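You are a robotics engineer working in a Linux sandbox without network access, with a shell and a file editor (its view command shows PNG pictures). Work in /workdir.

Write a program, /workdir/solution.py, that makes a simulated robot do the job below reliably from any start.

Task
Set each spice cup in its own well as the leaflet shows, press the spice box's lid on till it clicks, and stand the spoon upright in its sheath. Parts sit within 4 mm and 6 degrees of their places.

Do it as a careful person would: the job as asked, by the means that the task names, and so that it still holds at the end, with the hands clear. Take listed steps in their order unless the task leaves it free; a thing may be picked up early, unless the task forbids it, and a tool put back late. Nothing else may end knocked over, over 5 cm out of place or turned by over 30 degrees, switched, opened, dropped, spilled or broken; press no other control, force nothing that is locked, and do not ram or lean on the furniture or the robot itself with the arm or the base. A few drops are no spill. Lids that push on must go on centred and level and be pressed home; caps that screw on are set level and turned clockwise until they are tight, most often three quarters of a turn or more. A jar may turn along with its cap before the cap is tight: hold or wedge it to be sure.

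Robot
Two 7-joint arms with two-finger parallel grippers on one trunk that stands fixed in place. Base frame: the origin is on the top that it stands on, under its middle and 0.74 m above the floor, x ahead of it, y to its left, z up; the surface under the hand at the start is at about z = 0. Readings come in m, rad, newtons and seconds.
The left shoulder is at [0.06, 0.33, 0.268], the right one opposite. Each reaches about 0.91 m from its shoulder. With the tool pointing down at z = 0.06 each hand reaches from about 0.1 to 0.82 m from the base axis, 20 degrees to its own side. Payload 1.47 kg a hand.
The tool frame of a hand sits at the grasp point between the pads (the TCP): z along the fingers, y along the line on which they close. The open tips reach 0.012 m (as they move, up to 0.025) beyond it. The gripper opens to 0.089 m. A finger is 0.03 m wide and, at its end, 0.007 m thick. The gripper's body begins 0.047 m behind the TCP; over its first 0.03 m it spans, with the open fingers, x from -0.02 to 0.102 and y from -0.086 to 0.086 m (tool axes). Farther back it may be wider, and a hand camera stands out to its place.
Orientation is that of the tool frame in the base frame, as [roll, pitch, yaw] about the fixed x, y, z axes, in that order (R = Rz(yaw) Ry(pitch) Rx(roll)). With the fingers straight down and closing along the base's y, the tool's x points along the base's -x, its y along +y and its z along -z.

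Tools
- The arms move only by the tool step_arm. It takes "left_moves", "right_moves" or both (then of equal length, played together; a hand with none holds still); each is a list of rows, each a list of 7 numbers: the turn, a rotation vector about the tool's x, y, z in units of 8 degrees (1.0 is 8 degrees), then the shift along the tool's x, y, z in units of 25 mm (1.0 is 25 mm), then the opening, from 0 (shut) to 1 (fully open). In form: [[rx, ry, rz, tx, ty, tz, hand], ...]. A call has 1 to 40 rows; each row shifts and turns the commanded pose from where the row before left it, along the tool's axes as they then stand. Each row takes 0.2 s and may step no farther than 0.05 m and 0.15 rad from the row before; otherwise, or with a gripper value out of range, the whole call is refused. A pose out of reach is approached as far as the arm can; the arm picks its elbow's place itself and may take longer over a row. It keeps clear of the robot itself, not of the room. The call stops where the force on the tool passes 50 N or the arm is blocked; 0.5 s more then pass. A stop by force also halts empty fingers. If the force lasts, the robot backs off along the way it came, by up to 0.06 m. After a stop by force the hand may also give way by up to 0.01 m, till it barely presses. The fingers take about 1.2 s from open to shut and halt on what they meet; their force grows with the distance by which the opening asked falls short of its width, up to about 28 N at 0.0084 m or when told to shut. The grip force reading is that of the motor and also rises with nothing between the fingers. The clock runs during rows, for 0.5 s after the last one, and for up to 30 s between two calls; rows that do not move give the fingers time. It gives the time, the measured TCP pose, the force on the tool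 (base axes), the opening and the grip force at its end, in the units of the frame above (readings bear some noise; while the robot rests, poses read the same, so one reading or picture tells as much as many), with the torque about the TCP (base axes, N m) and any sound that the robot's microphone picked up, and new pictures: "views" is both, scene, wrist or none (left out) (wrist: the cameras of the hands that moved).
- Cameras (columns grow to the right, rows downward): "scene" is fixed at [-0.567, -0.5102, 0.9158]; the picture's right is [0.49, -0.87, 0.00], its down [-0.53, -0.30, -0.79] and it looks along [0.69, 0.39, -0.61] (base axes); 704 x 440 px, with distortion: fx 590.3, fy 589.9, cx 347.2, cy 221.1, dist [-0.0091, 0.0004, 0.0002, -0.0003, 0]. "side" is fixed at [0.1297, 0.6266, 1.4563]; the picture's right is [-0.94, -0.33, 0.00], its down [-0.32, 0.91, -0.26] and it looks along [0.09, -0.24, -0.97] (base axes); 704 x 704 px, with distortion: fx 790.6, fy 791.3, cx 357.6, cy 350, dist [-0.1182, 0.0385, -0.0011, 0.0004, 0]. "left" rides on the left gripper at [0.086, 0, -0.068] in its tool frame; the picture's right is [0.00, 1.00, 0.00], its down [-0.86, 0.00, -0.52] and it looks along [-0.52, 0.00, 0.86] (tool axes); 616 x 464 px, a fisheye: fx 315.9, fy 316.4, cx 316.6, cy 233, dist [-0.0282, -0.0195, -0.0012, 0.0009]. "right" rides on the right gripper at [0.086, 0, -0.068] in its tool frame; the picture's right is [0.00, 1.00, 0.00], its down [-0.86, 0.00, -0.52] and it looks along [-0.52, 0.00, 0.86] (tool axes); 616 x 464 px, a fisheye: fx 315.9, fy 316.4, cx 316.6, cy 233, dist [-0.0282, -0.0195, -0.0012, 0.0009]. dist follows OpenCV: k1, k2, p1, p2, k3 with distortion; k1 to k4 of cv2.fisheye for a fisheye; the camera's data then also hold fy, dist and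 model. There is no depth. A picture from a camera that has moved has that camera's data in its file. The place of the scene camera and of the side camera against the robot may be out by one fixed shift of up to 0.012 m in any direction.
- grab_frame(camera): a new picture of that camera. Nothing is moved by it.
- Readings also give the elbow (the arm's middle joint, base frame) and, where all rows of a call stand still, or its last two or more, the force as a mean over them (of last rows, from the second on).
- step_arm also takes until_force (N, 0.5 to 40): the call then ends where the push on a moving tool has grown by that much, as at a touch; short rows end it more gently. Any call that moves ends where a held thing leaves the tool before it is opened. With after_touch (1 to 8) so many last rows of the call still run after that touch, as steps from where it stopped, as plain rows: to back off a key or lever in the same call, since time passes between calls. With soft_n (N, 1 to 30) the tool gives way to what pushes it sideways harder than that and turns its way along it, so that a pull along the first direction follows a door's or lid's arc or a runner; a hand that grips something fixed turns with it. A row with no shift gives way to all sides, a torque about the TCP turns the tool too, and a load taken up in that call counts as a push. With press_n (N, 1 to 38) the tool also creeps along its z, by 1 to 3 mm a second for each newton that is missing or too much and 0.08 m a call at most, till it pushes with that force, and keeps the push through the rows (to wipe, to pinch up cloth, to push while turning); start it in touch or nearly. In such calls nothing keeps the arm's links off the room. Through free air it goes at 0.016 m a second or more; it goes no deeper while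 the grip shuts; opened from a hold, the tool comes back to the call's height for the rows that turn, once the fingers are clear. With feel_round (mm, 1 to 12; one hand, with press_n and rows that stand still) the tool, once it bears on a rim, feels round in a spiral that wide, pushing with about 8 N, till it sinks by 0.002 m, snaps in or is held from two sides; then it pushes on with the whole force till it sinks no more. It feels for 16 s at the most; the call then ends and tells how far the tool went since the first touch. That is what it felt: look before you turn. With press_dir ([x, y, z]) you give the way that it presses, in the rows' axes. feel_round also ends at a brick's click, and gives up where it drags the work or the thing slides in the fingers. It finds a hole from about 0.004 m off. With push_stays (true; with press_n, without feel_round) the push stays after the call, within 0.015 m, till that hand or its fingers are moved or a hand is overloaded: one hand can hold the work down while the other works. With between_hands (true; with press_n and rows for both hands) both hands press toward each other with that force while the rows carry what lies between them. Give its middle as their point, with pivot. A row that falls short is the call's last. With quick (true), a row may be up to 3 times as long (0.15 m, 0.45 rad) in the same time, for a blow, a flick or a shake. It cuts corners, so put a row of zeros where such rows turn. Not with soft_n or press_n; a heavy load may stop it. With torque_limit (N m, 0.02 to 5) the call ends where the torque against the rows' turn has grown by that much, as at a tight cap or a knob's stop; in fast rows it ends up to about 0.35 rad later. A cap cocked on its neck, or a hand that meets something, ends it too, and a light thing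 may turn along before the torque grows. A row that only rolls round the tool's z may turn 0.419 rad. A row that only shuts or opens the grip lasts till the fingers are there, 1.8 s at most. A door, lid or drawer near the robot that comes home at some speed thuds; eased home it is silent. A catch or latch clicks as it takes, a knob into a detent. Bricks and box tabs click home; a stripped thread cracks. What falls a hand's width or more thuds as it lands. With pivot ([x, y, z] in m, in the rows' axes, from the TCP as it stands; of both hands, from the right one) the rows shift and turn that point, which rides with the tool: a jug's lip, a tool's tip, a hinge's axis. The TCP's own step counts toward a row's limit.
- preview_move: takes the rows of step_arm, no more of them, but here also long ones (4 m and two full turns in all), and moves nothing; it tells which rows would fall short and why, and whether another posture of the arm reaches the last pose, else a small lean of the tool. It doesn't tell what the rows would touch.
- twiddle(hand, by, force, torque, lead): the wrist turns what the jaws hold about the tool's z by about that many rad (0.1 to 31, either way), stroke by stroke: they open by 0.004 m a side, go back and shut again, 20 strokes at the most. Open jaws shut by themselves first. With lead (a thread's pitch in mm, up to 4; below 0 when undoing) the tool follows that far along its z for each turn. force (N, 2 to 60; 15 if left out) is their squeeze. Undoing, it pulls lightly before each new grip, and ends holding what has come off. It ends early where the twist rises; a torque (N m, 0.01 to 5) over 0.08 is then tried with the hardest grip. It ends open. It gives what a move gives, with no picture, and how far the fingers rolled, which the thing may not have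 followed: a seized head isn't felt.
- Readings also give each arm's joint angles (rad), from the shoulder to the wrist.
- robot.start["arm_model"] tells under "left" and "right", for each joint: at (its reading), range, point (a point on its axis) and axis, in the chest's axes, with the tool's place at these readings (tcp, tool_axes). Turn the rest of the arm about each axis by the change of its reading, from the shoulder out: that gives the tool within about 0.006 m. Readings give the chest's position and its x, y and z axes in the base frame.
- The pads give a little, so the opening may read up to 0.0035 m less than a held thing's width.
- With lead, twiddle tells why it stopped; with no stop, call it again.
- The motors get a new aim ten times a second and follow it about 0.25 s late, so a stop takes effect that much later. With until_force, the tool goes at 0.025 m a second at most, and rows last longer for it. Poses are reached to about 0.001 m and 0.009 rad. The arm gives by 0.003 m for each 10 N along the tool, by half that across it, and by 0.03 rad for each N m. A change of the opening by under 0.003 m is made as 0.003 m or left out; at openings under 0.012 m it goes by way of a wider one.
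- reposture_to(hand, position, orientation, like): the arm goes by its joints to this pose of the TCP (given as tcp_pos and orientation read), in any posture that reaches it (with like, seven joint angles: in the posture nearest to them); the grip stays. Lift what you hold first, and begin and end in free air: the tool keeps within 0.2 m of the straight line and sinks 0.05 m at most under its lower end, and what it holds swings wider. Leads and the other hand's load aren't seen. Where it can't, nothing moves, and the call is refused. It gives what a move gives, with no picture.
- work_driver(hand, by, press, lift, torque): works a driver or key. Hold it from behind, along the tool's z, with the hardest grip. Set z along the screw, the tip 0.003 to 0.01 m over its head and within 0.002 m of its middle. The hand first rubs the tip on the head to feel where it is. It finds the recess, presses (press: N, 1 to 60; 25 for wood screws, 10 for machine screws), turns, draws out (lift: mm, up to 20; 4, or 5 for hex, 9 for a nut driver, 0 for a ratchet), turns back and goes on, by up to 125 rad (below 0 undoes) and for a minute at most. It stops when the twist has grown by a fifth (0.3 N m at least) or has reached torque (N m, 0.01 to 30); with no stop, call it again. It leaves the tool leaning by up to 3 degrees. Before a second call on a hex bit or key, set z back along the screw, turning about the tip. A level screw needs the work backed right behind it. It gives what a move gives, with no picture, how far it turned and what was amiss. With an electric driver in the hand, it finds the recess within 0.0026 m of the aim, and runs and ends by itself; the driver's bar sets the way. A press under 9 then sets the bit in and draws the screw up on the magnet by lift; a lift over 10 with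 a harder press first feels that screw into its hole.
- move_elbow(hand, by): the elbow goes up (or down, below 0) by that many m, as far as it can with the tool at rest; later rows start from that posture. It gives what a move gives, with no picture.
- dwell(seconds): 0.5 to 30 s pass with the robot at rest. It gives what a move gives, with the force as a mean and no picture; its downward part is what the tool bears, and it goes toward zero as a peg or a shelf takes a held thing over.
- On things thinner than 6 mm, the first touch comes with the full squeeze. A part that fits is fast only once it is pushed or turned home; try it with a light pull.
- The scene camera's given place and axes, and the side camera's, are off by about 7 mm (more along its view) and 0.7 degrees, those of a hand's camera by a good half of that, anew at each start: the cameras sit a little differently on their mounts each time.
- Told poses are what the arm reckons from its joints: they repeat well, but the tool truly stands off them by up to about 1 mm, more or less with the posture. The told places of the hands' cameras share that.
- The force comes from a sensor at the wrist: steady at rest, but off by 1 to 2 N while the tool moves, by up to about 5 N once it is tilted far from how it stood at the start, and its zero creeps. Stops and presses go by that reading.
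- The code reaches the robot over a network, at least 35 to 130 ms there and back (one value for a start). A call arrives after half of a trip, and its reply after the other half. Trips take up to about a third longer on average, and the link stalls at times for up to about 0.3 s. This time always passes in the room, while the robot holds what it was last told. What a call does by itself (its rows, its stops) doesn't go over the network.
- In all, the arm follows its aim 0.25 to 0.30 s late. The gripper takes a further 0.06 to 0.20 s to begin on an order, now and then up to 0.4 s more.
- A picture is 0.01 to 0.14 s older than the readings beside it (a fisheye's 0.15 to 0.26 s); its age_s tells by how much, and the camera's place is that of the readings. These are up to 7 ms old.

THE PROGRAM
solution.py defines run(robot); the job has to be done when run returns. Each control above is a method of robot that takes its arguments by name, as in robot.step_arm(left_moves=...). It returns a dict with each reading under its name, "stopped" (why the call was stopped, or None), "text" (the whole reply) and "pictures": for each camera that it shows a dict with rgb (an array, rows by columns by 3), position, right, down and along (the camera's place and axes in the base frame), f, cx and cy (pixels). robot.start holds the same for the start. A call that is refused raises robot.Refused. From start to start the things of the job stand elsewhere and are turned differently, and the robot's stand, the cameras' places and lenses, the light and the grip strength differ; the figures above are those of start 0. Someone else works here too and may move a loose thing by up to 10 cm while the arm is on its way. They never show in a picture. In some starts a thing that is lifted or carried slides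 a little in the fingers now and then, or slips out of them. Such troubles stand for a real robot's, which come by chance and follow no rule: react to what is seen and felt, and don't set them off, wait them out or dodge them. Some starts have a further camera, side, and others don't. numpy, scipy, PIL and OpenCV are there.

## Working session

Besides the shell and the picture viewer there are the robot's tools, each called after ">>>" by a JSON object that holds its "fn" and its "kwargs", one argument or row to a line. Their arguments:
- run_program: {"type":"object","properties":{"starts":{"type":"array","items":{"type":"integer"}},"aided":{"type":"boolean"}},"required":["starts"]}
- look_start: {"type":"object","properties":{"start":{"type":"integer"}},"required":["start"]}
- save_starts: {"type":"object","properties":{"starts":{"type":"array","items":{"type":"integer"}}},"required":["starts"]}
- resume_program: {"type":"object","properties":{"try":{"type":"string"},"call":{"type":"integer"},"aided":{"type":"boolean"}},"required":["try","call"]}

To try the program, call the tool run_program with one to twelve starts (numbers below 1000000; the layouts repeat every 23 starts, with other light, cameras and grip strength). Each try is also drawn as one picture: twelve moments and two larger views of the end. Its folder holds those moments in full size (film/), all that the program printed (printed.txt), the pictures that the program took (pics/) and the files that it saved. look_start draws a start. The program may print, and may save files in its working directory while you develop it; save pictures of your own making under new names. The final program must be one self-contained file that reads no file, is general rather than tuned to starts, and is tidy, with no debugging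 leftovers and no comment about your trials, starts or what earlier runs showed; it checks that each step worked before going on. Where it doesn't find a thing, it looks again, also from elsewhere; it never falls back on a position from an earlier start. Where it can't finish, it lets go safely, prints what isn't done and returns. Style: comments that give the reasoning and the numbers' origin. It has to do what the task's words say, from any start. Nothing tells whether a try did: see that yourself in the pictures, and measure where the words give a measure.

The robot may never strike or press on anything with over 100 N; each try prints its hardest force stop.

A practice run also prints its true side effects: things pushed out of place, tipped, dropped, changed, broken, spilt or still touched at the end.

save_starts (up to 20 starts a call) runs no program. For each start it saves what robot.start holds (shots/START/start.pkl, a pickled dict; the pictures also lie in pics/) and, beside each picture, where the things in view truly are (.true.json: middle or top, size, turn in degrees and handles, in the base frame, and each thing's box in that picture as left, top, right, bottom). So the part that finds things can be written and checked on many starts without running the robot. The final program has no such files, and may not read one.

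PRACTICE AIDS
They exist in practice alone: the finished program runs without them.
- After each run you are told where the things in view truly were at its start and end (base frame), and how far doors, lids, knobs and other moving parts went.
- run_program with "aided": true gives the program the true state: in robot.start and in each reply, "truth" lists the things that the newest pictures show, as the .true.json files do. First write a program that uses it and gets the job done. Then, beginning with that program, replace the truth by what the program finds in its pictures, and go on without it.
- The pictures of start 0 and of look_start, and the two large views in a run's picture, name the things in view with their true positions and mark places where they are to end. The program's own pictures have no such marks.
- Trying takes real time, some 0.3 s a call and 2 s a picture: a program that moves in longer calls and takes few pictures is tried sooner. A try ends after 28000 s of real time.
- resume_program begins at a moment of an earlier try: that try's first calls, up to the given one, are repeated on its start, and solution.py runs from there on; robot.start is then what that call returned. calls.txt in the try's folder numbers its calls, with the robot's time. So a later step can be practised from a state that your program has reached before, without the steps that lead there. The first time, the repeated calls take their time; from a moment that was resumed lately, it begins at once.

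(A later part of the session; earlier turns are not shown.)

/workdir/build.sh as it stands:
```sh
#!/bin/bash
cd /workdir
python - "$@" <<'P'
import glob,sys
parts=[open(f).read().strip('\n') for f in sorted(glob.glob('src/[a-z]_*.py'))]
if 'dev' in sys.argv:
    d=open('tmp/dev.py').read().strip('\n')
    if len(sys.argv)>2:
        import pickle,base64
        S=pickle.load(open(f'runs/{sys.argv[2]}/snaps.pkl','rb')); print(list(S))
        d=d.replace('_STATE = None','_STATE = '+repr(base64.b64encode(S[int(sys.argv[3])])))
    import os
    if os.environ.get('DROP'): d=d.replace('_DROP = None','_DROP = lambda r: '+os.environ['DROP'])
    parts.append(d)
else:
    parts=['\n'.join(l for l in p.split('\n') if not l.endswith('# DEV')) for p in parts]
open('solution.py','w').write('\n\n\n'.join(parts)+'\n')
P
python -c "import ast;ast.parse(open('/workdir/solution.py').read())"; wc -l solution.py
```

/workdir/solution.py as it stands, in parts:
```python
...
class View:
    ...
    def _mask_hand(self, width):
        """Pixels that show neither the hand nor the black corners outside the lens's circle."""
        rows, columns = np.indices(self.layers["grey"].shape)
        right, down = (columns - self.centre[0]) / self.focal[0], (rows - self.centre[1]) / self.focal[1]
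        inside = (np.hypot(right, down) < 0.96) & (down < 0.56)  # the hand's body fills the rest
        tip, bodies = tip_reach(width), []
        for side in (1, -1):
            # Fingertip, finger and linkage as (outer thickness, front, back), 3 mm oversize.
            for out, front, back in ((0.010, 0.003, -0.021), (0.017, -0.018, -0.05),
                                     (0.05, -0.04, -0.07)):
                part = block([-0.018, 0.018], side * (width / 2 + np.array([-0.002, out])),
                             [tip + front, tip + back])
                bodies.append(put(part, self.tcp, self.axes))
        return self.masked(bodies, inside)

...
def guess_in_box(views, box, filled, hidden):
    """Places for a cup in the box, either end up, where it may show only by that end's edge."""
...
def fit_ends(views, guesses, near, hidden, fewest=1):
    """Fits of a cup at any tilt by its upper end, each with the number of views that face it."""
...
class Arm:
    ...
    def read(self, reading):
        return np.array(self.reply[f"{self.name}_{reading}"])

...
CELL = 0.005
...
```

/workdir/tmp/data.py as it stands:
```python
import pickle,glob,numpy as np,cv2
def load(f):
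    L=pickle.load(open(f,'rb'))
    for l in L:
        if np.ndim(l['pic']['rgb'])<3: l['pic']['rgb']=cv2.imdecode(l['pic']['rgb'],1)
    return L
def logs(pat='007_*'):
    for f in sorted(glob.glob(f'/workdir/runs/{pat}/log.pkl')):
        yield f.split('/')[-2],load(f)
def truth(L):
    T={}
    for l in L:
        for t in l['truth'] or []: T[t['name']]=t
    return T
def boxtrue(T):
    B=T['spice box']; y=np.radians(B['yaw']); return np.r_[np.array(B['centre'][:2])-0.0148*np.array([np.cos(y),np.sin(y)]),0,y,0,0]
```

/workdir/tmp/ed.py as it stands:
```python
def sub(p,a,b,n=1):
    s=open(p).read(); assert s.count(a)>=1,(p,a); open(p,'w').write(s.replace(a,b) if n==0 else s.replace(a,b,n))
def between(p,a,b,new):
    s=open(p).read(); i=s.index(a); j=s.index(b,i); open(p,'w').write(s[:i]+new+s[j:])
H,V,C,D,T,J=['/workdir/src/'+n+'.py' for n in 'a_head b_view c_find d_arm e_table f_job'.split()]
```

```bash
cd /workdir; sed -n 1,300p src/f_job.py
```

```text
# ------------------------------------------------------------------------------------- the job

# Poses (heading in degrees, reach, lean in degrees) from which each camera, 0.33 m up, sees its
# side of the table. They keep the right hand off the wall and both off the robot's mast.
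SURVEY = {"right": [(50, 0.42, -16), (80, 0.33, -8)],
          "left": [(30, 0.28, 0), (30, 0.48, -16), (-5, 0.5, -16), (-40, 0.4, -16), (-65, 0.28, 0)]}
SECOND_SURVEY = {"right": [(35, 0.26, 0), (60, 0.26, 8), (80, 0.26, 0)],
                 "left": [(85, 0.28, 0), (50, 0.42, -8), (10, 0.6, -16), (-15, 0.3, 0),
                          (-50, 0.36, 8)]}
CUP_RELEASE = 0.0555  # frees the cup by 1.7 mm a side; the next cup is only 12 mm from it
CUP_NARROW = 0.0585  # the opening to come down with where there is no room for the usual one
# Between two cups the fingers fit only if they stand out toward the rim, where the gap widens.
# The cup is then held this far from the middle of the pads, which are 30 mm wide.
ASIDE = 0.0075
HOVER = 0.11  # how far back from a grasp the hand comes in, along its fingers
TRIES = 6


class Job:
    def __init__(self, robot):
        self.table = Table()
        self.arms = [Arm(robot, side, self.table) for side in ("right", "left")]
        self.arm = self.arms[-1]  # the one at work; the other is parked
        self.failed_poses = []

    def use(self, arm):
        if arm is not self.arm:
            self.arm.park()
            self.arm.go(self.arm.at(*IDLE[self.arm.name]), 0.04)
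            self.arm = arm
        return arm

    def arm_for(self, name, place):
        """The nearer arm. The left one has more room to lean over with a fallen spoon."""
        border = -0.1 if name == "spoon" and name not in self.table.loose else 0.0
        return self.use(self.arms[int(place[1] > border)])

    # Looking.

    def sweep(self, survey):
        views = []
        for arm in self.arms:
            self.use(arm).park()
            arm.opening = FULL_OPENING
            for heading, reach, lean in survey[arm.name]:
                arm.go(arm.at(heading * DEG, reach, 0.33, 0, lean * DEG), 0.04)
                views.append(arm.look())
        return views

    def look_down(self, place, z, twist=0.0):
        """A picture from over a place; the camera's tilt puts it a little behind the TCP."""
        arm = self.arm
        arm.travel(arm.over(place[:2] + 0.015 * unit(arm.heading(place) + twist), z, twist))
        return arm.look()

    def prepare(self):
        """Find the box, calibrate each hand's camera on it, and find the other parts."""
        for arm in self.arms:
            arm.park()
        views = []
        for survey in (SURVEY, SECOND_SURVEY):
            views += self.sweep(survey)
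            if fit := best_fit(filter(None, map(spot_box, views)), 0):
                break
        else:
            raise Setback("the box is not found")
        self.table.box = fit.x[:6]
        for arm in reversed(self.arms):
            views += self.calibrate(self.use(arm))
        self.table.note(views)

    def calibrate(self, arm):
        """Views from two heights and three sides tell the mount's errors from the box's place."""
        for _ in range(3):
            box = self.table.box[:2]
            views = [self.look_down(box - back * unit(arm.heading(box)), z, twist * DEG)
                     for back, z, twist in ((0, 0.3, 0), (0, 0.16, 0), (0.07, 0.17, 80),
                                            (0.07, 0.17, -80))]
            fit = fit_mount(views)
            print("calibrate", fit and round(fit.quality, 2))  # DEV
            # The box may have been moved between the views; then they do not all agree.
            if fit and fit.quality > 0.72:
                self.table.box, arm.mount[:] = fit.x[:6], fit.x[6:]
                return views
            if latest := next(filter(None, map(spot_box, reversed(views))), None):
                self.table.box = latest.x[:6]
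        raise Setback(f"the {arm.name} camera cannot be calibrated on the box")

    def hidden(self, view):
        return self.arm.hold.bodies(view) if self.arm.hold else []

    def find_box(self):
        """Look for the box from higher up, where the view takes in the 10 cm it may have gone."""
        print("MOVED box?")  # DEV
        arm, table = self.arm, self.table
        arm.rise(0.22)
        for twist in (0, 70, -70, 140):
            view = self.look_down(table.box, 0.25, twist * DEG)
            if table.spot_box(view, self.hidden(view)):
                return
        raise Setback("the box is not found")

    def look_round(self, spot, sides):
        """Slanting pictures of a spot from these directions."""
        arm, views = self.arm, []
        for twist in sorted(wrap(np.array(sides) * DEG - arm.heading(spot))):
            arm.travel(arm.over(spot[:2] + 0.06 * unit(arm.heading(spot) + twist), 0.15, twist))
            views.append(arm.look())
        return views

    def spot_fallen(self, name, views, near):
        table = self.table
        if name == "lid":
            return spot_fallen_lid(views, near)
        if name == "spoon":
            return spot_fallen_spoon(views, near, table.lookalikes())
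        return spot_fallen_cup(views, name, near, table)

    def find_fallen(self, name, spot):
        """Look at a spot from all round for a part that is not standing on the table."""
        arm = self.arm_for(name, spot)
        arm.rise()
        arm.opening = FULL_OPENING
        sides = arm.heading(spot) / DEG + np.array([-135, -45, 45, 135])
        views, ends = [], None
        for _ in range(3):  # each round is centred on what the last has found, till two agree
            # The spoon is carved out of its views, and the more of them the better.
            views = self.look_round(spot, sides) + (views if name == "spoon" else [])
            fit = self.spot_fallen(name, views, spot)
            # The leaflet's printed cups look like real ones, but are not over bare table.
            if not fit or self.table.room_at(fit.x[None])[0] < 0:
                break
            foot, axes = frame(fit.x)
            before, ends = ends, np.array([foot, foot + PARTS[name].height * axes[:, 2]])
            print("MOVED fallen", name, ends.mean(0).round(4), round(tilt_of(fit.x) / DEG), round(fit.quality, 2))  # DEV
            if before is not None and np.linalg.norm(ends - before, axis=1).max() < 0.012:
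                return fit.x
            spot = ends.mean(0)
            sides = np.arctan2(axes[1, 2], axes[0, 2]) / DEG + np.array([-120, -30, 30, 120])
        return None

    def search(self, name):
        """Find a part, round its last known place first and then all over the table."""
        table, last = self.table, self.table.lost.get(name)

        def look_near():
            self.arm_for(name, last).rise(0.33)
            self.arm.opening = FULL_OPENING
            return [self.look_down(last, 0.33, twist * DEG) for twist in (-45, 45)]

        looks = [partial(self.sweep, SECOND_SURVEY), partial(self.sweep, SURVEY)]
        for look in looks if last is None else [look_near, *looks]:
            views = look()
            if name in table.note(views, [name]):
                return table.loose[name]
            spots = [spot for spot in table.strays(views)
                     if 0.1 < min(distance(spot, arm.shoulder) for arm in self.arms) < 0.8][:3]
            if look is look_near:  # what lies in or on a known thing is no stray
                spots = [] if name == "lid" else sorted(spots, key=partial(distance, last))
                spots += [last, table.box]
            for spot in spots:
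                if (place := self.find_fallen(name, spot)) is not None:
                    table.lose(name, place)
                    return place
        raise Setback(f"the {name} is not found")

    # Taking and setting down.

    def choose(self, options, margin=MARGIN):
        """Of the (cost, hold, place, yaw) offered, the best for which the hand has room and reach."""
        arm, rated = self.arm, []
        for cost, hold, place, yaw in options:
            pose = hold.pose(place, yaw)
            twist = wrap(yaw - arm.heading(place))
            if arm.suits(pose):
                poses = [backed(pose, by) for by in (0, HOVER / 2, HOVER)]
                if arm.hold:  # it is brought there at the lean that it has
                    poses.append(pose._replace(z=pose.z + 0.06, lean=arm.pose.lean))
                points = np.vstack([hand_points(each, hold.opening) for each in poses])
                if self.table.tall_room(points) < -0.005:  # as much as the map may be out
                    continue
                cost += self.table.crowding(points, hold.name, margin) + 0.05 * twist ** 2
                for bad in self.failed_poses:  # what differs from it by 6 mm or 20 degrees is new
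                    change = np.r_[np.subtract(pose[:3], bad[:3]) / 0.006,
                                   wrap(np.subtract(pose[3:], bad[3:])) / (20 * DEG)]
                    cost += 1 / (1 + change @ change)
                rated.append((cost, hold, place, pose, twist))
        for cost, hold, place, pose, twist in sorted(rated, key=lambda each: each[0])[:60]:
            if arm.reaches(arm.over(place, TRAVEL_Z, twist), backed(pose, HOVER), pose):
                print("chosen", round(cost, 2), round(twist / DEG), round(pose.lean / DEG), hold.x[0], hold.opening)  # DEV
                return hold, place, pose.yaw
        raise Setback("no grasp or place is within reach")

    def approach(self, name, place, holds):
        """Hover over a part, ready for the best of the (cost, hold) that holds offers."""
        arm = self.arm_for(name, place)
        arm.rise()
        arm.travel(arm.over(place, TRAVEL_Z))
        arm.square_up()
        hold = self.choose((cost, hold, hold.place, hold.yaw)
                           for cost, hold in holds(name, place))[0]
        self.failed_poses.append(hold.grasp)  # till the part is in the hand
        arm.opening = hold.opening
        twist = wrap(hold.yaw - arm.heading(place))
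        if abs(twist - arm.polar(arm.pose)[3]) > 45 * DEG:
            arm.travel(arm.over(place, TRAVEL_Z, twist))
        arm.go(backed(hold.grasp, HOVER), detour=True)
        return hold

    def take(self, hold):
        """From a hover: look once more from just over the part, go down round it and grip it."""
        arm, table, part, name = self.arm, self.table, hold.part, hold.name
        arm.go(backed(hold.grasp, hold.depth + 0.015), 0.015)
        if name in table.loose:  # a fallen part has only just been measured, and from several sides
            view, slack = arm.look(), [0.003, 0.003, 0, 0, 0, 0]
            if part is SPOON:
                fit = fit_cover([view], [*SPOON_BODIES, STAND_BODY - [0, 0, FLOOR]], [hold.place],
                                slack)
            else:
                fit = part.fit([view], hold.place, slack)
            print("pre", name, ((fit.x - hold.place)[:2] * 1e3).round(1), round(fit.quality, 2))  # DEV
            if fit.quality < 0.55 or distance(fit.x, hold.place) > 0.005:
                table.lose(name, hold.place)
                raise Setback(f"the {name} is not where it was")
            hold.place = fit.x
        # A fallen cup may lie against things, and the pads still hold it 10 mm over its middle.
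        if arm.feel(hold.grasp) > (0.004 if name in table.loose or name not in WELLS else 0.01):
            raise Setback(f"a finger met something at the {name}")
        if abs(arm.grip(0.0) - part.width) > 0.004:
            arm.grip(hold.opening)
            raise Setback(f"the fingers missed the {name}")
        view = arm.look()
        hold.close_on(arm.pose, view)
        self.failed_poses.clear()
        arm.hold = hold
        if part is SPOON and name in table.loose:
            table.stand = table.loose[name]
        table.lose(name, hold.place)

    def leaning_holds(self, name, place, most):
        """Near its base the hand has to lean outward and at full stretch inward, by up to most."""
        outward = 1 if distance(place, self.arm.shoulder) < 0.5 else -1
        for twist, degrees in product(TWISTS[::3], range(5, most + 1, 5)):
            yaw = self.arm.heading(place) + twist
            lean = outward * np.sign(np.cos(twist)) * degrees * DEG
            yield 0.3 + 0.5 * abs(lean) + (outward * lean < 0), Hold(name, place, yaw, lean)

    def fallen_holds(self, name, place):
        """Holds whose pads meet a tilted part about squarely, with the camera on its top's side."""
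        leans = LEANS[LEANS > -40 * DEG]
        for yaw, lean in product(self.arm.heading(place) + TWISTS, leans):
            tilt, roll = tilts_for(place, yaw)
            if abs(roll) < 18 * DEG and -30 * DEG < tilt < 190 * DEG:
                cost = 3 * abs(roll) + 2 * abs(lean - tilt)
                yield cost, Hold(name, place, yaw, lean)
                if name in WELLS and abs(roll) < 6 * DEG and -DEG < lean < tilt + DEG:
                    # Among the cups in the box there may be room only for the fingers' thin tips.
                    top = CUP_H - 0.008 if tilt < 115 * DEG else 0.01
                    for aside in (0, ASIDE, -ASIDE):
                        yield cost + 0.3, Hold(name, place, yaw, lean, aside, CUP_NARROW)
                        yield cost + 1.0, Hold(name, place, yaw, lean, aside, CUP_NARROW, top)
                if name == "spoon" and abs(lean) < DEG:  # only its foot may be clear of things
                    yield cost + 0.3, Hold(name, place, yaw, opening=0.02, grip=0.01)
        if name in WELLS and abs(tilt_of(place) - np.pi / 2) < 10 * DEG:
            # As a last resort it is taken by its ends, only to be laid where there is more room.
            middle = put(np.array([0, 0, CUP_H / 2]), *frame(place))
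            lying = upright(middle, middle[2] - CUP_R, np.arctan2(place[5], place[4]))
            for turn, lean in product((0, np.pi), np.arange(-35, 36, 5) * DEG):
                yield 5 + abs(lean), Hold(name, lying, lying[3] + turn, lean, part=LYING_CUP)

    def fetch(self, name, holds):
        """Take a cup or the lid, ready to be put in place; False if it has fallen into that."""
        table = self.table
        for _ in range(6):
            place = table.loose[name] if name in table.loose else self.search(name)
            if table.is_home(name, place):
                return False
            standing = name in table.loose
            hold = self.approach(name, place, holds if standing else self.fallen_holds)
            if standing:  # it may have been moved while the arm was on its way
                if name not in table.note([self.arm.look()], [name]):
                    table.lose(name, place)
                if name not in table.loose or distance(table.loose[name], place) > 0.012:
                    print("MOVED", name)  # DEV
                    continue
                hold.place = table.loose[name]
            self.take(hold)
            if name == "lid" or standing and abs(hold.x[5]) < UPRIGHT_ENOUGH:
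                return True
            self.set_aside()  # a leaning hand has no room in the box, so it takes the cup anew
        raise Setback(f"the {name} cannot be taken upright")

    def carry(self, place, yaw):
        """Lift the held part just clear of what lies on the way and bring it over the place."""
        arm, hold = self.arm, self.arm.hold
        goal, radius = hold.pose(place, yaw), max(hold.part.radius, 0.04)
        tipping = abs(goal.lean - arm.pose.lean)
        way = [arm.foot, *arm.path(goal), *arm.path(*arm.route(goal)), place]
        height = self.table.clear_height([each[:2] for each in way], radius) + radius * tipping
```

```bash
cd /workdir; sed -n 301,600p src/f_job.py
```

```text
        if arm.foot[2] < height:
            arm.lift(height - arm.foot[2])
        goal = goal._replace(z=goal.z + height - place[2])
        if tipping > 20 * DEG:  # the hand leans over only where its room has been checked
            arm.go(goal._replace(lean=arm.pose.lean), 0.02, detour=True)
        arm.go(goal, 0.02, detour=tipping <= 20 * DEG)

    def lower(self, place, yaw):
        """Set the held part down at that place; returns how much higher it came to rest."""
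        arm = self.arm
        arm.feel(arm.hold.pose(raised(place, -0.005), yaw), 3.0)
        print("high", round((arm.foot[2] - place[2]) * 1e3, 1))  # DEV
        return arm.foot[2] - place[2]

    def let_go(self, opening):
        arm = self.arm
        depth, arm.hold = arm.hold.depth, None
        arm.grip(opening)
        arm.go(backed(arm.pose, depth + 0.012), 0.006)

    def set_aside(self):
        """Set the held part down on a free piece of the table, with room to spare for the hand."""
        arm, hold, table = self.arm, self.arm.hold, self.table
        _, place, yaw = self.choose(
            ((cost, hold, hold.resting(spot, yaw), yaw)
             for cost, spot in table.free_spots(arm, max(hold.part.radius, 0.04))
             for yaw in arm.heading(spot) + TWISTS[3::6]), margin=0.035)
        self.carry(place, yaw)
        arm.go(hold.pose(raised(place, 0.035), yaw), 0.01)  # high enough for any slide in the hand
        self.lower(place, yaw)
        table.lose(hold.name, place)
        if not tilt_of(place) and hold.part is not LYING_CUP:
            table.loose[hold.name] = place
        self.let_go(hold.part.opening)

    def put_home(self, hover, leeway, choose_yaw):
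        """Line the held part up that far over its place, and lower it to within the leeway of it."""
        arm, hold, table = self.arm, self.arm.hold, self.table
        for _ in range(4):
            yaw = choose_yaw()
            self.carry(table.home(hold.name), yaw)
            for _ in range(2):  # the second look is from nearer, and sees any late slide
                view = arm.look()
                hold.measure(view, table.lookalikes())
                if not table.confirm_box(view, self.hidden(view)):
                    self.find_box()
                    break
                arm.go(hold.pose(raised(table.home(hold.name), hover), yaw), 0.008)
            else:
                if -0.003 < self.lower(table.home(hold.name), yaw) < leeway:
                    return
        raise Setback(f"the {hold.name} does not go down into its place")

    def roomiest_yaw(self):
        arm, home = self.arm, self.table.home(self.arm.hold.name)
        return self.choose((0.0, arm.hold, home, yaw) for yaw in arm.heading(home) + TWISTS)[2]

    # The leaflet's steps.

    def plan_seat(self, hold):
        """The cost and the yaw that leave the fingers room in the box and the hand outside it."""
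        table, home = self.table, self.table.home(hold.name)
        heading = self.arm.heading(home)

        def cost(twist):
            pose = hold.pose(home, heading + twist)
            points = hand_points(pose, CUP_RELEASE)
            return (max(0.0, 1 - table.finger_room(pose, CUP_RELEASE) / 0.004)
                    + table.crowding(points[points[:, 2] > 0.06]) + 0.04 * twist ** 2)

        return min((cost(twist), heading + twist) for twist in TWISTS)

    def cup_holds(self, name, place):
        aside = min((0.0, ASIDE, -ASIDE), key=lambda aside: (
            self.plan_seat(Hold(name, place, 0.0, aside=aside))[0] + 0.15 * (aside != 0)))
        for yaw in self.arm.heading(place) + TWISTS[::3]:
            yield 0.0, Hold(name, place, yaw, aside=aside)
            yield 0.3, Hold(name, place, yaw, aside=aside, opening=CUP_NARROW)
        yield from self.leaning_holds(name, place, 35)

    def seat_cup(self, name):
        table = self.table
        if name not in table.seated:
            if self.fetch(name, self.cup_holds):
                # A cup that misses its well stands 18 mm too high. One that is up to 11 mm short is
                # well inside it, with a finger's step on the next cup, and slides down when let go.
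                self.put_home(WELL_TOP - FLOOR + 0.008, 0.012,
                              lambda: self.plan_seat(self.arm.hold)[1])
                self.let_go(CUP_RELEASE)
            table.seated.append(name)
        self.check_cup(name)

    def check_cup(self, name):
        arm, table = self.arm, self.table
        arm.rise(0.14)
        for again in (False, True):
            if again:
                self.find_box()
            home = table.home(name)
            view = self.look_down(home, 0.16) if again else arm.look()
            fit = fit_cup([view], home, [0.002, 0.002, 0, 0, 0, 0])
            print("cup", name, ((fit.x - home)[:2] * 1e3).round(1), round(fit.quality, 2))  # DEV
            if fit.quality > 0.57 and table.is_home(name, fit.x):  # an empty well gives 0.5
                return
        table.seated.remove(name)
        table.lose(name, home)
        raise Setback(f"the {name} is not seen in its well")

    def lid_holds(self, name, place):
        for yaw in self.arm.heading(place) + TWISTS[::3]:
            yield 0.0, Hold(name, place, yaw)
        yield from self.leaning_holds(name, place, 20)

    def close_box(self):
        table = self.table
        if not table.closed:
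            if self.fetch("lid", self.lid_holds):
                for arm in self.arms:
                    arm.clicks = 0
                # A lid that rides on the rim instead of going round it stands 7 mm too high.
                self.put_home(0.018, 0.004, self.roomiest_yaw)
                self.let_go(LID.opening)
            table.closed = True
        if not (self.check_lid() and self.press_lid() and self.check_lid()):
            table.closed = False
            table.lose("lid", table.home("lid"))
            raise Setback("the lid is not on the box as it should be")

    def check_lid(self):
        """Whether the lid lies level and centred on the box, which may have been moved with it."""
        arm, table = self.arm, self.table
        arm.rise(0.15)
        arm.opening = FULL_OPENING
        view = self.look_down(table.box, 0.15, arm.polar(arm.pose)[3])
        if not table.confirm_box(view):
            try:
                self.find_box()
            except Setback:
                return False
            view = self.look_down(table.box, 0.15)
        fit = fit_lid([view], table.home("lid"), [0.003] * 3 + [0, 0.03, 0.03])
        print("lid", ((fit.x - table.home("lid")) * 1e3).round(1), fit.quality)  # DEV
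        return fit.quality > 0.6 and table.is_home("lid", fit.x)

    def press_lid(self):
        """Press on the middle of the knob with the shut fingers, harder each time, till it clicks."""
        arm = self.arm
        top = Pose(*self.table.box[:2], LID_REST + KNOB_TOP + tip_reach(0), arm.pose.yaw)
        arm.grip(0.0)
        arm.go(top._replace(z=top.z + 0.008), 0.015)
        arm.feel(top._replace(z=top.z - 0.006))
        if abs(arm.pose.z - top.z) > 0.004:
            raise Setback("the knob is not felt where it was seen")
        for force in (20, 30, 40):
            arm.feel(top._replace(z=top.z - 0.02), force)
            print("press", force, arm.reply.get("heard"), arm.pose.z - top.z)  # DEV
            arm.go(top._replace(z=top.z + 0.004), 0.008)
            if any(each.clicks for each in self.arms):
                return True
        return False

    def spoon_holds(self, name, place):
        """From above, the pads take the bowl by its faces, from either side.

        At full stretch the hand has to lean, and may have to come askew and turn the bowl square.
        """
        if tilt_of(place) > 25 * DEG:
            yield from self.fallen_holds(name, place)
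            return
        home = self.table.home(name)
        for turn, askew, lean in product((0.0, np.pi), np.arange(-50, 51, 25) * DEG,
                                         np.arange(-20, 21, 10) * DEG):
            yaw, twist = place[3] - turn + askew, wrap(home[3] - turn - self.arm.heading(home))
            hold = Hold(name, place, yaw, tilts_for(place, yaw)[0] + lean)
            hold.x[3] = turn
            yield 0.05 * twist ** 2 + 4 * (abs(askew) + abs(lean)), hold

    def find_spoon(self):
        """The spoon's place. In its stand, two slanting views tell which way its bowl faces."""
        table = self.table
        for _ in range(3):
            place = table.loose["spoon"] if "spoon" in table.loose else self.search("spoon")
            if "spoon" not in table.loose:
                return place
            arm = self.arm_for("spoon", place)
            arm.rise()
            arm.opening = SPOON.opening
            views = [self.look_down(place, TRAVEL_Z, twist * DEG) for twist in (45, -45)]
            if "spoon" in table.note(views[-1:], ["spoon"]):
                fit = fit_stand(views, table.loose["spoon"])
                print("stand", fit.x, fit.quality)  # DEV
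                if fit.quality > 0.85:
                    table.loose["spoon"] = fit.x
                    return raised(fit.x, FLOOR)
            else:
                table.lose("spoon", place)
        raise Setback("the spoon does not stay in its place")

    def spoon_yaw(self):
        arm, home = self.arm, self.table.home("spoon")
        if abs(arm.hold.x[5]) > 25 * DEG:
            return self.roomiest_yaw()
        heading = arm.heading(home)
        return heading + np.clip(wrap(home[3] - arm.hold.x[3] - heading), *TWISTS[[0, -1]])

    def stand_spoon(self):
        """A spoon that was lying goes in from the side first, and is then set right from above."""
        table = self.table
        for _ in range(4):
            place = self.find_spoon()
            hold = self.approach("spoon", place, self.spoon_holds)
            self.take(hold)
            # Held by its foot, or over 15 degrees short of upright, it cannot enter the sheath.
            if hold.grip < SPOON.grip or hold.x[5] < LEANS[0] - 15 * DEG:
                self.set_aside()
                continue
            # A spoon that misses the sheath's mouth stands 36 mm too high.
            self.put_home(SHEATH_TOP - FLOOR + 0.012, 0.024, self.spoon_yaw)
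            table.lose("spoon", table.home("spoon"))
            self.let_go(0.03)
            if abs(hold.x[5]) < 25 * DEG and self.check_spoon():
                return
        raise Setback("the spoon does not stand upright in its sheath")

    def check_spoon(self):
        """Seen from over the box, the spoon stands clear against the table."""
        arm, table, home = self.arm, self.table, self.table.home("spoon")
        arm.rise()
        views = [self.look_down(home, TRAVEL_Z, home[3] + side * DEG - arm.heading(home))
                 for side in (130, 230)]
        starts = [upright(home, FLOOR, home[3] + turn * DEG) for turn in range(0, 360, 45)]
        fit = fit_cover(views, SPOON_BODIES, starts, [0.002, 0.002, 0.002, 0.3, 0.05, 0.05],
                        hidden=table.lookalikes())
        print("spoon", ((fit.x - home) * 1e3).round(1), round(fit.quality, 2), round(fit.shown, 2))  # DEV
        return fit.quality > 0.6 and fit.shown > 0.3 and table.is_home("spoon", fit.x)

    def persist(self, step):
        """Try a step till it works, each time with an empty hand."""
        for tries_left in reversed(range(TRIES)):
            try:
                if self.arm.hold:
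                    self.set_aside()
                return step()
            except Setback as setback:
                print(f"Setback: {setback}.")
                if isinstance(setback, Slip):
                    self.table.lose(setback.name, setback.place)
                if not tries_left:
                    raise


def run(robot):
    job = Job(robot)
    steps = [("finding the parts", job.prepare),
             *((f"setting the {name} in its well", partial(job.seat_cup, name)) for name in WELLS),
             ("pressing the lid on", job.close_box),
             ("standing the spoon in its sheath", job.stand_spoon)]
    try:
        while steps:
            job.persist(steps[0][1])
            steps.pop(0)
    except Setback:
        print("Not done:", "; ".join(name for name, _ in steps))
        with suppress(Setback):
            if job.arm.hold:
                job.set_aside()
    with suppress(Setback):
        job.arm.park()
```

```bash
cd /workdir; ./build.sh dev 036_start140 362
```

```text
[0, 56, 67, 93, 133, 178, 203, 225, 248, 274, 292, 345, 362]
1940 solution.py
```

>>> {"fn": "resume_program", "kwargs": {
  "try": "036_start140",
  "call": 362,
  "aided": true
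}}

```text
start 140: the program ran to its end; ended at 911 s after 108 calls; force stops 0; side effects: none; picture: runs/038_start140/film.png
truly, at the start (base frame, m): spice box middle [0.336, 0.124, 0.02], turned -135.0 degrees; salt cup middle [0.284, 0.368, 0.021], turned -55.0 degrees; turmeric cup middle [0.129, -0.135, 0.021], turned 45.0 degrees; chilli cup middle [0.2, 0.276, 0.021], turned -43.0 degrees; cardamom cup middle [0.638, 0.519, 0.021], turned -67.0 degrees; mustard seed cup middle [0.497, 0.07, 0.021], turned 87.0 degrees; coriander cup middle [0.23, -0.105, 0.021], turned 104.0 degrees; cumin cup middle [0.114, 0.105, 0.021], turned 101.0 degrees; spice spoon middle [0.479, 0.428, 0.055], turned -170.0 degrees; spice box lid middle [0.576, 0.252, 0.027], turned -136.0 degrees; spoon stand middle [0.479, 0.428, 0.014], turned -170.0 degrees; leaflet middle [0.558, -0.077, 0.133], turned -135.0 degrees
truly, at the end (base frame, m): spice box middle [0.336, 0.124, 0.02], turned -135.0 degrees; salt cup middle [0.347, 0.135, 0.025], turned -65.0 degrees; turmeric cup middle [0.301, 0.09, 0.025], turned -26.0 degrees; chilli cup middle [0.362, 0.073, 0.025], turned -84.0 degrees; cardamom cup middle [0.408, 0.118, 0.025], turned -101.0 degrees; mustard seed cup middle [0.392, 0.181, 0.025], turned 122.0 degrees; coriander cup middle [0.331, 0.197, 0.025], turned 154.0 degrees; cumin cup middle [0.285, 0.152, 0.025], turned 149.0 degrees; spice spoon middle [0.261, 0.049, 0.055], turned -135.0 degrees; spice box lid middle [0.347, 0.135, 0.049], turned 164.0 degrees; second socket switch middle [0.281, -0.493, 0.407], turned to -7.0 degrees (shut -7.0, open 7.0)
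truly, parts that move: second socket switch turns from -7 (shut) to 7 (open) degrees: -7 at the start, -7 to -7 on the way, -7 at the end
cpu 10  0 setbacks
```

```bash
cd /workdir; grep -v '^\[[0-9]*\]    ' runs/038_start140/out.txt | cut -c1-140 | head -40; ./build.sh dev 036_start138 380
```

```text
[362] STEP 10
[369] strays [[0.172, 0.034, 0.026]]
[378] fallen spoon [(np.float64(0.83), np.float64(1.0), 91), (np.float64(0.97), np.float64(1.0), 88)]
[378] MOVED fallen spoon [0.1635 0.034  0.0063] 88 0.97
[390] fallen spoon [(np.float64(0.82), np.float64(1.0), 92), (np.float64(0.97), np.float64(1.0), 88)]
[390] MOVED fallen spoon [0.1635 0.0341 0.006 ] 88 0.97
[395] chosen 2.76 150 25 0.0 0.04
[402] chosen 0.71 140 -60 -3.362154878842854e-05 0.04
[406] hold spoon [ 1.7 -0.5 -2.1  0.   0.1 40.8] 0.92 0.77
[406] MOVED in hand spoon [1.7, -0.5, -2.1, 0.0, 0.1, 40.8]
[406] box [ 0.1 -0.8 -0.  -6.8  0.   0. ] 0.96 0.69
[408] hold spoon [ 0.3 -0.6  0.   0.   2.7 33.2] 0.87 0.81
[408] box [-0.1  0.2  0.1  4.6  0.   0. ] 0.95 0.76
[410] high 8.4
[420] strays []
[431] fallen spoon [(np.float64(0.96), np.float64(0.59), 5), (np.float64(0.57), np.float64(0.64), 172)]
[431] MOVED fallen spoon [0.2611 0.0516 0.0542] 5 0.96
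[442] fallen spoon [(np.float64(0.96), np.float64(0.6), 5), (np.float64(0.75), np.float64(0.58), 176)]
[442] MOVED fallen spoon [0.2617 0.0513 0.0543] 5 0.96
[447] chosen 0.54 39 -1 0.0 0.04
[455] hold spoon [ -0.    0.2   0.6   0.   -3.7 -43.4] 0.95 0.17
[455] box [-0.   0.6  0.7 -4.8  0.   0. ] 0.81 0.51
[457] hold spoon [ 0.   0.1 -0.2  0.  -3.1 -9.4] 0.98 0.22
[457] box [-0.2 -0.1  0.8  0.1  0.   0. ] 0.79 0.4
[459] high -0.1
[466] spoon [  0.1   0.6  -0.7 -17.3   9.2  -7.5] 0.96 0.64
[0, 54, 97, 121, 165, 207, 229, 270, 292, 308, 362, 380, 412, 443, 474, 505]
1940 solution.py
```

>>> {"fn": "resume_program", "kwargs": {
  "try": "036_start138",
  "call": 380,
  "aided": true
}}

```text
start 138: the program ran to its end; ended at 1272 s after 260 calls; force stops 2, the hardest at 50 N; side effects: none; picture: runs/039_start138/film.png
truly, at the start (base frame, m): spice box middle [0.392, 0.109, 0.02], turned 142.0 degrees; salt cup middle [0.242, 0.343, 0.021], turned -137.0 degrees; turmeric cup middle [0.089, -0.164, 0.021], turned 105.0 degrees; chilli cup middle [0.12, 0.004, 0.021], turned 160.0 degrees; cardamom cup middle [0.532, 0.589, 0.021], turned -73.0 degrees; mustard seed cup middle [0.045, 0.154, 0.021], turned -125.0 degrees; coriander cup middle [0.25, 0.012, 0.021], turned -38.0 degrees; cumin cup middle [0.167, 0.301, 0.021], turned 143.0 degrees; spice spoon middle [0.474, 0.497, 0.055], turned -118.0 degrees; spice box lid middle [0.598, 0.287, 0.027], turned -136.0 degrees; second socket switch middle [0.316, -0.458, 0.407], turned to -7.0 degrees (shut -7.0, open 7.0); spoon stand middle [0.474, 0.497, 0.014], turned -118.0 degrees; leaflet middle [0.593, -0.042, 0.133], turned -135.0 degrees
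truly, at the end (base frame, m): spice box middle [0.392, 0.109, 0.02], turned 142.0 degrees; salt cup middle [0.403, 0.099, 0.025], turned -174.0 degrees; turmeric cup middle [0.353, 0.138, 0.025], turned 137.0 degrees; chilli cup middle [0.344, 0.076, 0.025], turned -172.0 degrees; cardamom cup middle [0.395, 0.036, 0.025], turned 163.0 degrees; mustard seed cup middle [0.454, 0.06, 0.025], turned -81.0 degrees; coriander cup middle [0.463, 0.123, 0.025], turned 44.0 degrees; cumin cup middle [0.413, 0.163, 0.025], turned -147.0 degrees; spice spoon middle [0.308, 0.175, 0.055], turned 141.0 degrees; spice box lid middle [0.404, 0.1, 0.049], turned 112.0 degrees; second socket switch middle [0.316, -0.458, 0.407], turned to -7.0 degrees (shut -7.0, open 7.0); spoon stand middle [0.474, 0.497, 0.014], turned -118.0 degrees
truly, parts that move: second socket switch turns from -7 (shut) to 7 (open) degrees: -7 at the start, -7 to -7 on the way, -7 at the end
cpu 30  5 setbacks
```

```bash
cd /workdir; grep -v '^\[[0-9]*\]    ' runs/039_start138/out.txt | grep -v 'fallen spoon \[(' | cut -c1-140 | head -70; grep -n 'force' runs/039_start138/out.txt | grep '    ' | cut -c1-260
```

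```text
[380] STEP 10
[386] strays [[0.473, 0.215, 0.026]]
[395] MOVED fallen spoon [0.4686 0.22   0.006 ] 89 0.97
[404] MOVED fallen spoon [0.4687 0.22   0.0058] 89 0.97
[408] chosen 4.03 -5 0 0.0 0.02
[413] Setback: the fingers missed the spoon.
[413] STEP 10
[419] strays [[0.474, 0.214, 0.026]]
[428] MOVED fallen spoon [0.4696 0.2196 0.0062] 89 0.97
[437] MOVED fallen spoon [0.4692 0.2198 0.0062] 88 0.97
[440] chosen 4.79 -15 15 0.0 0.04
[443] Setback: a finger met something at the spoon.
[443] STEP 10
[449] strays [[0.474, 0.214, 0.026]]
[458] MOVED fallen spoon [0.4691 0.2198 0.006 ] 89 0.97
[467] MOVED fallen spoon [0.4691 0.2197 0.0061] 89 0.97
[471] chosen 5.0 -5 0 0.0 0.02
[476] Setback: the fingers missed the spoon.
[476] STEP 10
[482] strays [[0.475, 0.214, 0.026]]
[491] MOVED fallen spoon [0.4699 0.219  0.006 ] 89 0.98
[500] MOVED fallen spoon [0.4701 0.2189 0.0062] 89 0.97
[504] chosen 5.79 -15 0 0.0 0.04
[507] Setback: a finger met something at the spoon.
[507] STEP 10
[513] strays [[0.474, 0.214, 0.026]]
[522] MOVED fallen spoon [0.4698 0.219  0.006 ] 89 0.97
[531] MOVED fallen spoon [0.4698 0.219  0.0062] 89 0.97
[535] chosen 5.95 -5 0 0.0 0.02
[540] Setback: the fingers missed the spoon.
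[540] STEP 10
[546] strays [[0.473, 0.215, 0.026]]
[555] MOVED fallen spoon [0.4695 0.2202 0.0061] 89 0.97
[564] MOVED fallen spoon [0.4696 0.2202 0.006 ] 89 0.96
[568] chosen 5.11 10 25 0.0 0.04
[574] chosen 0.9 -55 -60 -0.0008178990762014803 0.04
[578] hold spoon [ -0.8   0.4  -1.    0.  -10.   13. ] 0.88 0.8
[578] box [ 0.5  0.6 -0.3 -4.4  0.   0. ] 0.86 0.6
[580] hold spoon [ 0.   0.5  0.3  0.  -4.2 24.6] 0.93 0.88
[580] box [-0.2  0.2 -0.4 -1.1  0.   0. ] 0.84 0.72
[582] high 6.1
[590] strays []
[601] MOVED fallen spoon [0.3089 0.172  0.0541] 6 0.97
[613] MOVED fallen spoon [0.3094 0.1718 0.0542] 5 0.97
[618] chosen 0.48 22 3 0.0 0.04
[626] hold spoon [ 0.   0.1  1.   0.   7.2 -2.8] 0.9 1.0
[626] box [-0.4 -0.7 -0.6  3.2  0.   0. ] 0.91 0.6
[628] hold spoon [-0.1  0.1  0.4  0.   7.  11.3] 0.87 0.96
[628] box [-0.3 -0.  -0.9  1.   0.   0. ] 0.92 0.57
[630] high -1.6
[637] spoon [-0.2  0.8 -0.2 27.2 -1.1 -6.7] 0.95 0.65
37:[411]    stand_spoon/take/feel l t=757.2 p=[0.4306, 0.234, 0.0293] w=0.0193 F=[1.6, 1.8, -0.1] J=[0.3, 0.1, -0.0, 2.6, 0.0, 0.5, -0.1] stopped in row 36 (left hand): the force on the tool changed by as much as was asked; the commanded pose now lies on the r
38:[412]    stand_spoon/take/grip l t=758.5 p=[0.432, 0.2336, 0.0337] w=0.0 F=[-0.5, 0.7, 3.6] J=[0.3, 0.1, -0.0, 2.6, -0.0, 0.5, -0.1] stopped in row 1 (left hand): the force on the tool passed its limit at 50 N (the readings are from after the stop); the com
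76:[443]    stand_spoon/take/feel l t=832.6 p=[0.4817, 0.2143, 0.0375] w=0.0392 F=[0.4, 0.7, 0.3] J=[0.4, 0.4, -0.1, 2.1, -0.0, 0.9, -0.2] stopped in row 20 (left hand): the force on the tool changed by as much as was asked; the commanded pose now lies on the 
154:[507]    stand_spoon/take/feel l t=981.5 p=[0.4753, 0.2177, 0.0665] w=0.0403 F=[0.6, -0.1, -0.3] J=[0.3, 0.1, -0.1, 2.4, 0.0, 0.6, -0.3] stopped in row 11 (left hand): the force on the tool changed by as much as was asked; the commanded pose now lies on th
193:[539]    stand_spoon/take/grip l t=1057.0 p=[0.4332, 0.2332, 0.0338] w=0.0 F=[-0.1, 0.3, 4.2] J=[0.3, 0.1, -0.0, 2.6, 0.0, 0.4, -0.1] stopped in row 1 (left hand): the force on the tool passed its limit at 50 N (the readings are from after the stop); the c
247:[582]    stand_spoon/put_home/lower/feel l t=1152.7 p=[0.3085, 0.1926, 0.0798] w=0.0095 F=[0.0, 1.1, -0.3] J=[1.2, -0.7, -1.6, 3.0, 0.6, 0.5, -2.3] stopped in row 16 (left hand): the force on the tool changed by as much as was asked; the commanded pose now
305:[630]    stand_spoon/put_home/lower/feel l t=1250.7 p=[0.3089, 0.1737, 0.0842] w=0.0095 F=[0.6, -0.2, 0.1] J=[0.6, -0.3, 0.0, 2.8, 0.0, 0.6, -0.1] stopped in row 18 (left hand): the force on the tool changed by as much as was asked; the commanded pose now 
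```

```bash
cd /workdir; ./build.sh dev 036_start144 451
```

```text
[0, 54, 79, 110, 136, 163, 177, 295, 319, 342, 381, 397, 432, 451, 523, 576, 577, 578]
1940 solution.py
```

>>> {"fn": "resume_program", "kwargs": {
  "try": "036_start144",
  "call": 451,
  "aided": true
}}

```text
start 144: the program ran to its end; ended at 1444 s after 255 calls; force stops 0; side effects: none; picture: runs/040_start144/film.png
truly, at the start (base frame, m): spice box middle [0.364, 0.141, 0.02], turned -135.0 degrees; salt cup middle [0.422, 0.396, 0.021], turned 100.0 degrees; turmeric cup middle [0.204, 0.001, 0.021], turned -54.0 degrees; chilli cup middle [0.191, 0.289, 0.021], turned -86.0 degrees; cardamom cup middle [0.286, 0.356, 0.021], turned -52.0 degrees; mustard seed cup middle [0.274, -0.059, 0.021], turned -71.0 degrees; coriander cup middle [0.105, 0.207, 0.021], turned 103.0 degrees; cumin cup middle [0.149, 0.089, 0.021], turned 128.0 degrees; spice spoon middle [0.719, 0.421, 0.055], turned -106.0 degrees; spice box lid middle [0.585, 0.298, 0.027], turned -138.0 degrees; leaflet middle [0.567, -0.046, 0.133], turned -134.0 degrees; spoon stand middle [0.719, 0.421, 0.014], turned -106.0 degrees
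truly, at the end (base frame, m): spice box middle [0.363, 0.14, 0.02], turned -135.0 degrees; salt cup middle [0.373, 0.152, 0.025], turned 54.0 degrees; turmeric cup middle [0.329, 0.105, 0.025], turned -109.0 degrees; chilli cup middle [0.389, 0.089, 0.025], turned 180.0 degrees; cardamom cup middle [0.435, 0.133, 0.025], turned -73.0 degrees; mustard seed cup middle [0.419, 0.196, 0.025], turned -150.0 degrees; coriander cup middle [0.357, 0.213, 0.025], turned 98.0 degrees; cumin cup middle [0.311, 0.168, 0.025], turned 155.0 degrees; spice spoon middle [0.287, 0.066, 0.055], turned -138.0 degrees; spice box lid middle [0.373, 0.15, 0.05], turned -168.0 degrees; second socket switch middle [0.316, -0.458, 0.407], turned to -7.0 degrees (shut -7.0, open 7.0)
truly, parts that move: second socket switch turns from -7 (shut) to 7 (open) degrees: -7 at the start, -7 to -7 on the way, -7 at the end
cpu 26  4 setbacks
```

```bash
cd /workdir; cp -r src src_v5; ./build.sh; awk 'length>100{print FILENAME": "FNR": "length": "$0}' solution.py; python -m pyflakes solution.py 2>&1 | head; python - <<'E'
import ast,re,collections
s=open('solution.py').read(); t=ast.parse(s)
names=set()
for n in ast.walk(t):
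    if isinstance(n,(ast.FunctionDef,ast.ClassDef)): names.add(n.name)
    if isinstance(n,ast.Name) and isinstance(n.ctx,ast.Store): names.add(n.id)
    if isinstance(n,ast.alias): names.add(n.asname or n.name)
    if isinstance(n,ast.Attribute) and isinstance(n.ctx,ast.Store): names.add(n.attr)
for n in sorted(names):
    if len(re.findall(r'\b'+n+r'\b',s))<2: print('once',n)
for f in ast.walk(t):
    if isinstance(f,ast.FunctionDef):
        st={n.id for n in ast.walk(f) if isinstance(n,ast.Name) and isinstance(n.ctx,ast.Store)}|{a.arg for a in f.args.args}
        ld={n.id for n in ast.walk(f) if isinstance(n,ast.Name) and isinstance(n.ctx,ast.Load)}
        if st-ld-{'_','self'}: print(f.name, st-ld-{'_','self'})
E
cat tmp/judge.py; cat tmp/brief.sh
```

```text
1849 solution.py
solution.py: 228: 105:         right, down = (columns - self.centre[0]) / self.focal[0], (rows - self.centre[1]) / self.focal[1]
solution.py: 418: 102: # The box's slack and that of a hand's camera, which is about 4 mm and 0.4 degrees off its told place.
solution.py: 566: 102:                 spread = np.array([[sums["mu20"], sums["mu11"]], [sums["mu11"], sums["mu02"]]]) / area
solution.py: 594: 101:     # Of a cup on the wells' plate, that edge is the only one on which all views agree at its height.
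solution.py: 665: 103:         found += fit_ends(views, guess_in_box(views, table.box, table.filled, hidden), near, hidden, 2)
solution.py: 680: 101:     """Keep the cells of space that are wood from all sides, and fit the spoon along their length."""
solution.py: 1151: 102:         """Bodies round the known things that could be taken for a fallen part, or hide some of it."""
solution.py: 1171: 102:             sizes[labels[~ndimage.binary_erosion(view.clear, iterations=2)]] = 0  # these go on unseen
solution.py: 1232: 105:         self.room = CELL * (ndimage.distance_transform_edt(bare) - ndimage.distance_transform_edt(~bare))
solution.py: 1461: 102:         """Of the (cost, hold, place, yaw) offered, the best for which the hand has room and reach."""
solution.py: 1623: 101:         """Line the held part up that far over its place, and lower it to within the leeway of it."""
solution.py: 1730: 102:         """Press on the middle of the knob with the shut fingers, harder each time, till it clicks."""
python3.13: No module named pyflakes
once run
import sys,re
from data import *
np.set_printoptions(precision=1,suppress=True,linewidth=200)
W={"salt":None,"chilli":1,"turmeric":0,"mustard seed":3,"cardamom":2,"cumin":5,"coriander":4}
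u=lambda a:np.array([np.cos(a),np.sin(a)])
for pat in sys.argv[1:]:
  for f in sorted(glob.glob(f'/workdir/runs/{pat}*/log.pkl')):
    L=pickle.load(open(f,'rb')); T=truth(L)
    if not T: continue
    b=boxtrue(T); d=lambda t,p:np.linalg.norm(np.array(t['centre'][:2])-p)*1e3
    cups=[(d(T[n+' cup'],b[:2]+(0 if w is None else .064*u(b[3]+w*np.pi/3))),T[n+' cup']['tilt'],T[n+' cup']['foot_top_z'][0]) for n,w in W.items()]
    l=T['spice box lid']; s=T['spice spoon']
    print(f.split('/')[-2],'cups',np.max(cups,0)*[1,1,1e3],'lid',round(d(l,b[:2]),1),l['tilt'],l['foot_top_z'][0],'spoon',round(d(s,b[:2]+.121*u(b[3])),1),s['tilt'],s['foot_top_z'][0],round((s['yaw']-np.degrees(b[3])+180)%360-180))
#!/bin/bash
# brief.sh RUN [width] : non-motion lines, without routine ones
grep -v '^\[[0-9]*\]    ' /workdir/runs/$1/out.txt | grep -vE '^\[[0-9]+\] (box|STEP|high -?[01]\.|cup .* (0\.[7-9][0-9]*|1\.0)$|pre .* (0\.[89][0-9]*|1\.0)$|fallen cup \[\]|chosen 0\.[0-2])' | sed -E 's/np.float64\(([^)]*)\)/\1/g' | python3 -c "
import sys,re
for l in sys.stdin:
    l=l.rstrip()
    m=re.match(r'(\[\d+\] (lying|fallen) \w+) (\[\(.*)',l)
    if m: l=m.group(1)+' '+str(sorted(eval(m.group(3)),reverse=True)[:3])
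    print(l[:${2:-150}])"
```

```bash
cd /workdir; PYTHONPATH=tmp python - <<'E'
from ed import *
sub(V,'''        rows, columns = np.indices(self.layers["grey"].shape)
        right, down = (columns - self.centre[0]) / self.focal[0], (rows - self.centre[1]) / self.focal[1]
''','''        rows, columns = np.indices(self.layers["grey"].shape)
        right = (columns - self.centre[0]) / self.focal[0]
        down = (rows - self.centre[1]) / self.focal[1]
''')
sub(C,"# The box's slack and that of a hand's camera, which is about 4 mm and 0.4 degrees off its told place.",
 "# The box's slack, and that of a hand's camera: about 4 mm and 0.4 degrees off its told place.")
sub(C,'''                spread = np.array([[sums["mu20"], sums["mu11"]], [sums["mu11"], sums["mu02"]]]) / area
''','''                spread = np.reshape([sums[f"mu{order}"] for order in ("20", "11", "11", "02")],
                                    (2, 2)) / area
''')
sub(C,"    # Of a cup on the wells' plate, that edge is the only one on which all views agree at its height.",
 "    # If the cup stands on the wells' plate, no other edge is at that height in all the views.")
sub(C,'''        found += fit_ends(views, guess_in_box(views, table.box, table.filled, hidden), near, hidden, 2)
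''','''        guesses = guess_in_box(views, table.box, table.filled, hidden)
        found += fit_ends(views, guesses, near, hidden, fewest=2)
''')
sub(C,'"""Keep the cells of space that are wood from all sides, and fit the spoon along their length."""',
 '"""Keep the cells of space that are wood from all sides, and fit the spoon along them."""')
sub(T,'"""Bodies round the known things that could be taken for a fallen part, or hide some of it."""',
 '"""Bodies round the known things that could be taken for a fallen part, or hide it."""')
sub(T,'''            sizes[labels[~ndimage.binary_erosion(view.clear, iterations=2)]] = 0  # these go on unseen
''','''            # What touches the border of the view may go on beyond it, and be of any size.
            sizes[labels[~ndimage.binary_erosion(view.clear, iterations=2)]] = 0
''')
sub(T,'''        self.room = CELL * (ndimage.distance_transform_edt(bare) - ndimage.distance_transform_edt(~bare))
''','''        inward, outward = map(ndimage.distance_transform_edt, (bare, ~bare))
        self.room = CELL * (inward - outward)
''')
sub(J,'"""Of the (cost, hold, place, yaw) offered, the best for which the hand has room and reach."""',
 '"""The best of the (cost, hold, place, yaw) for which the hand has room and reach."""')
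sub(J,'"""Line the held part up that far over its place, and lower it to within the leeway of it."""',
 '"""Line the held part up that far over its place, and lower it to within the leeway."""')
sub(J,'"""Press on the middle of the knob with the shut fingers, harder each time, till it clicks."""',
 '"""Press on the knob\'s middle with the shut fingers, harder each time, till it clicks."""')
E
./build.sh; awk 'length>100{print FILENAME": "FNR": "length": "$0}' solution.py; grep -n 'DEV\|print(' solution.py; ls runs/036_start140 | head -20; ls runs/036_start140/pics | head -3; tail -3 runs/036_start140/calls.txt | cut -c1-200
```

```text
1854 solution.py
1831:                print(f"Setback: {setback}.")
1849:        print("Not done:", "; ".join(name for name, _ in steps))
calls.txt
film
film.png
log.pkl
out.txt
pics
printed.txt
snaps.pkl
solution.py
000_left.json
000_left.png
000_right.json
420 780.8 s step_arm
421 783.2 s step_arm
422 784.1 s step_arm
```

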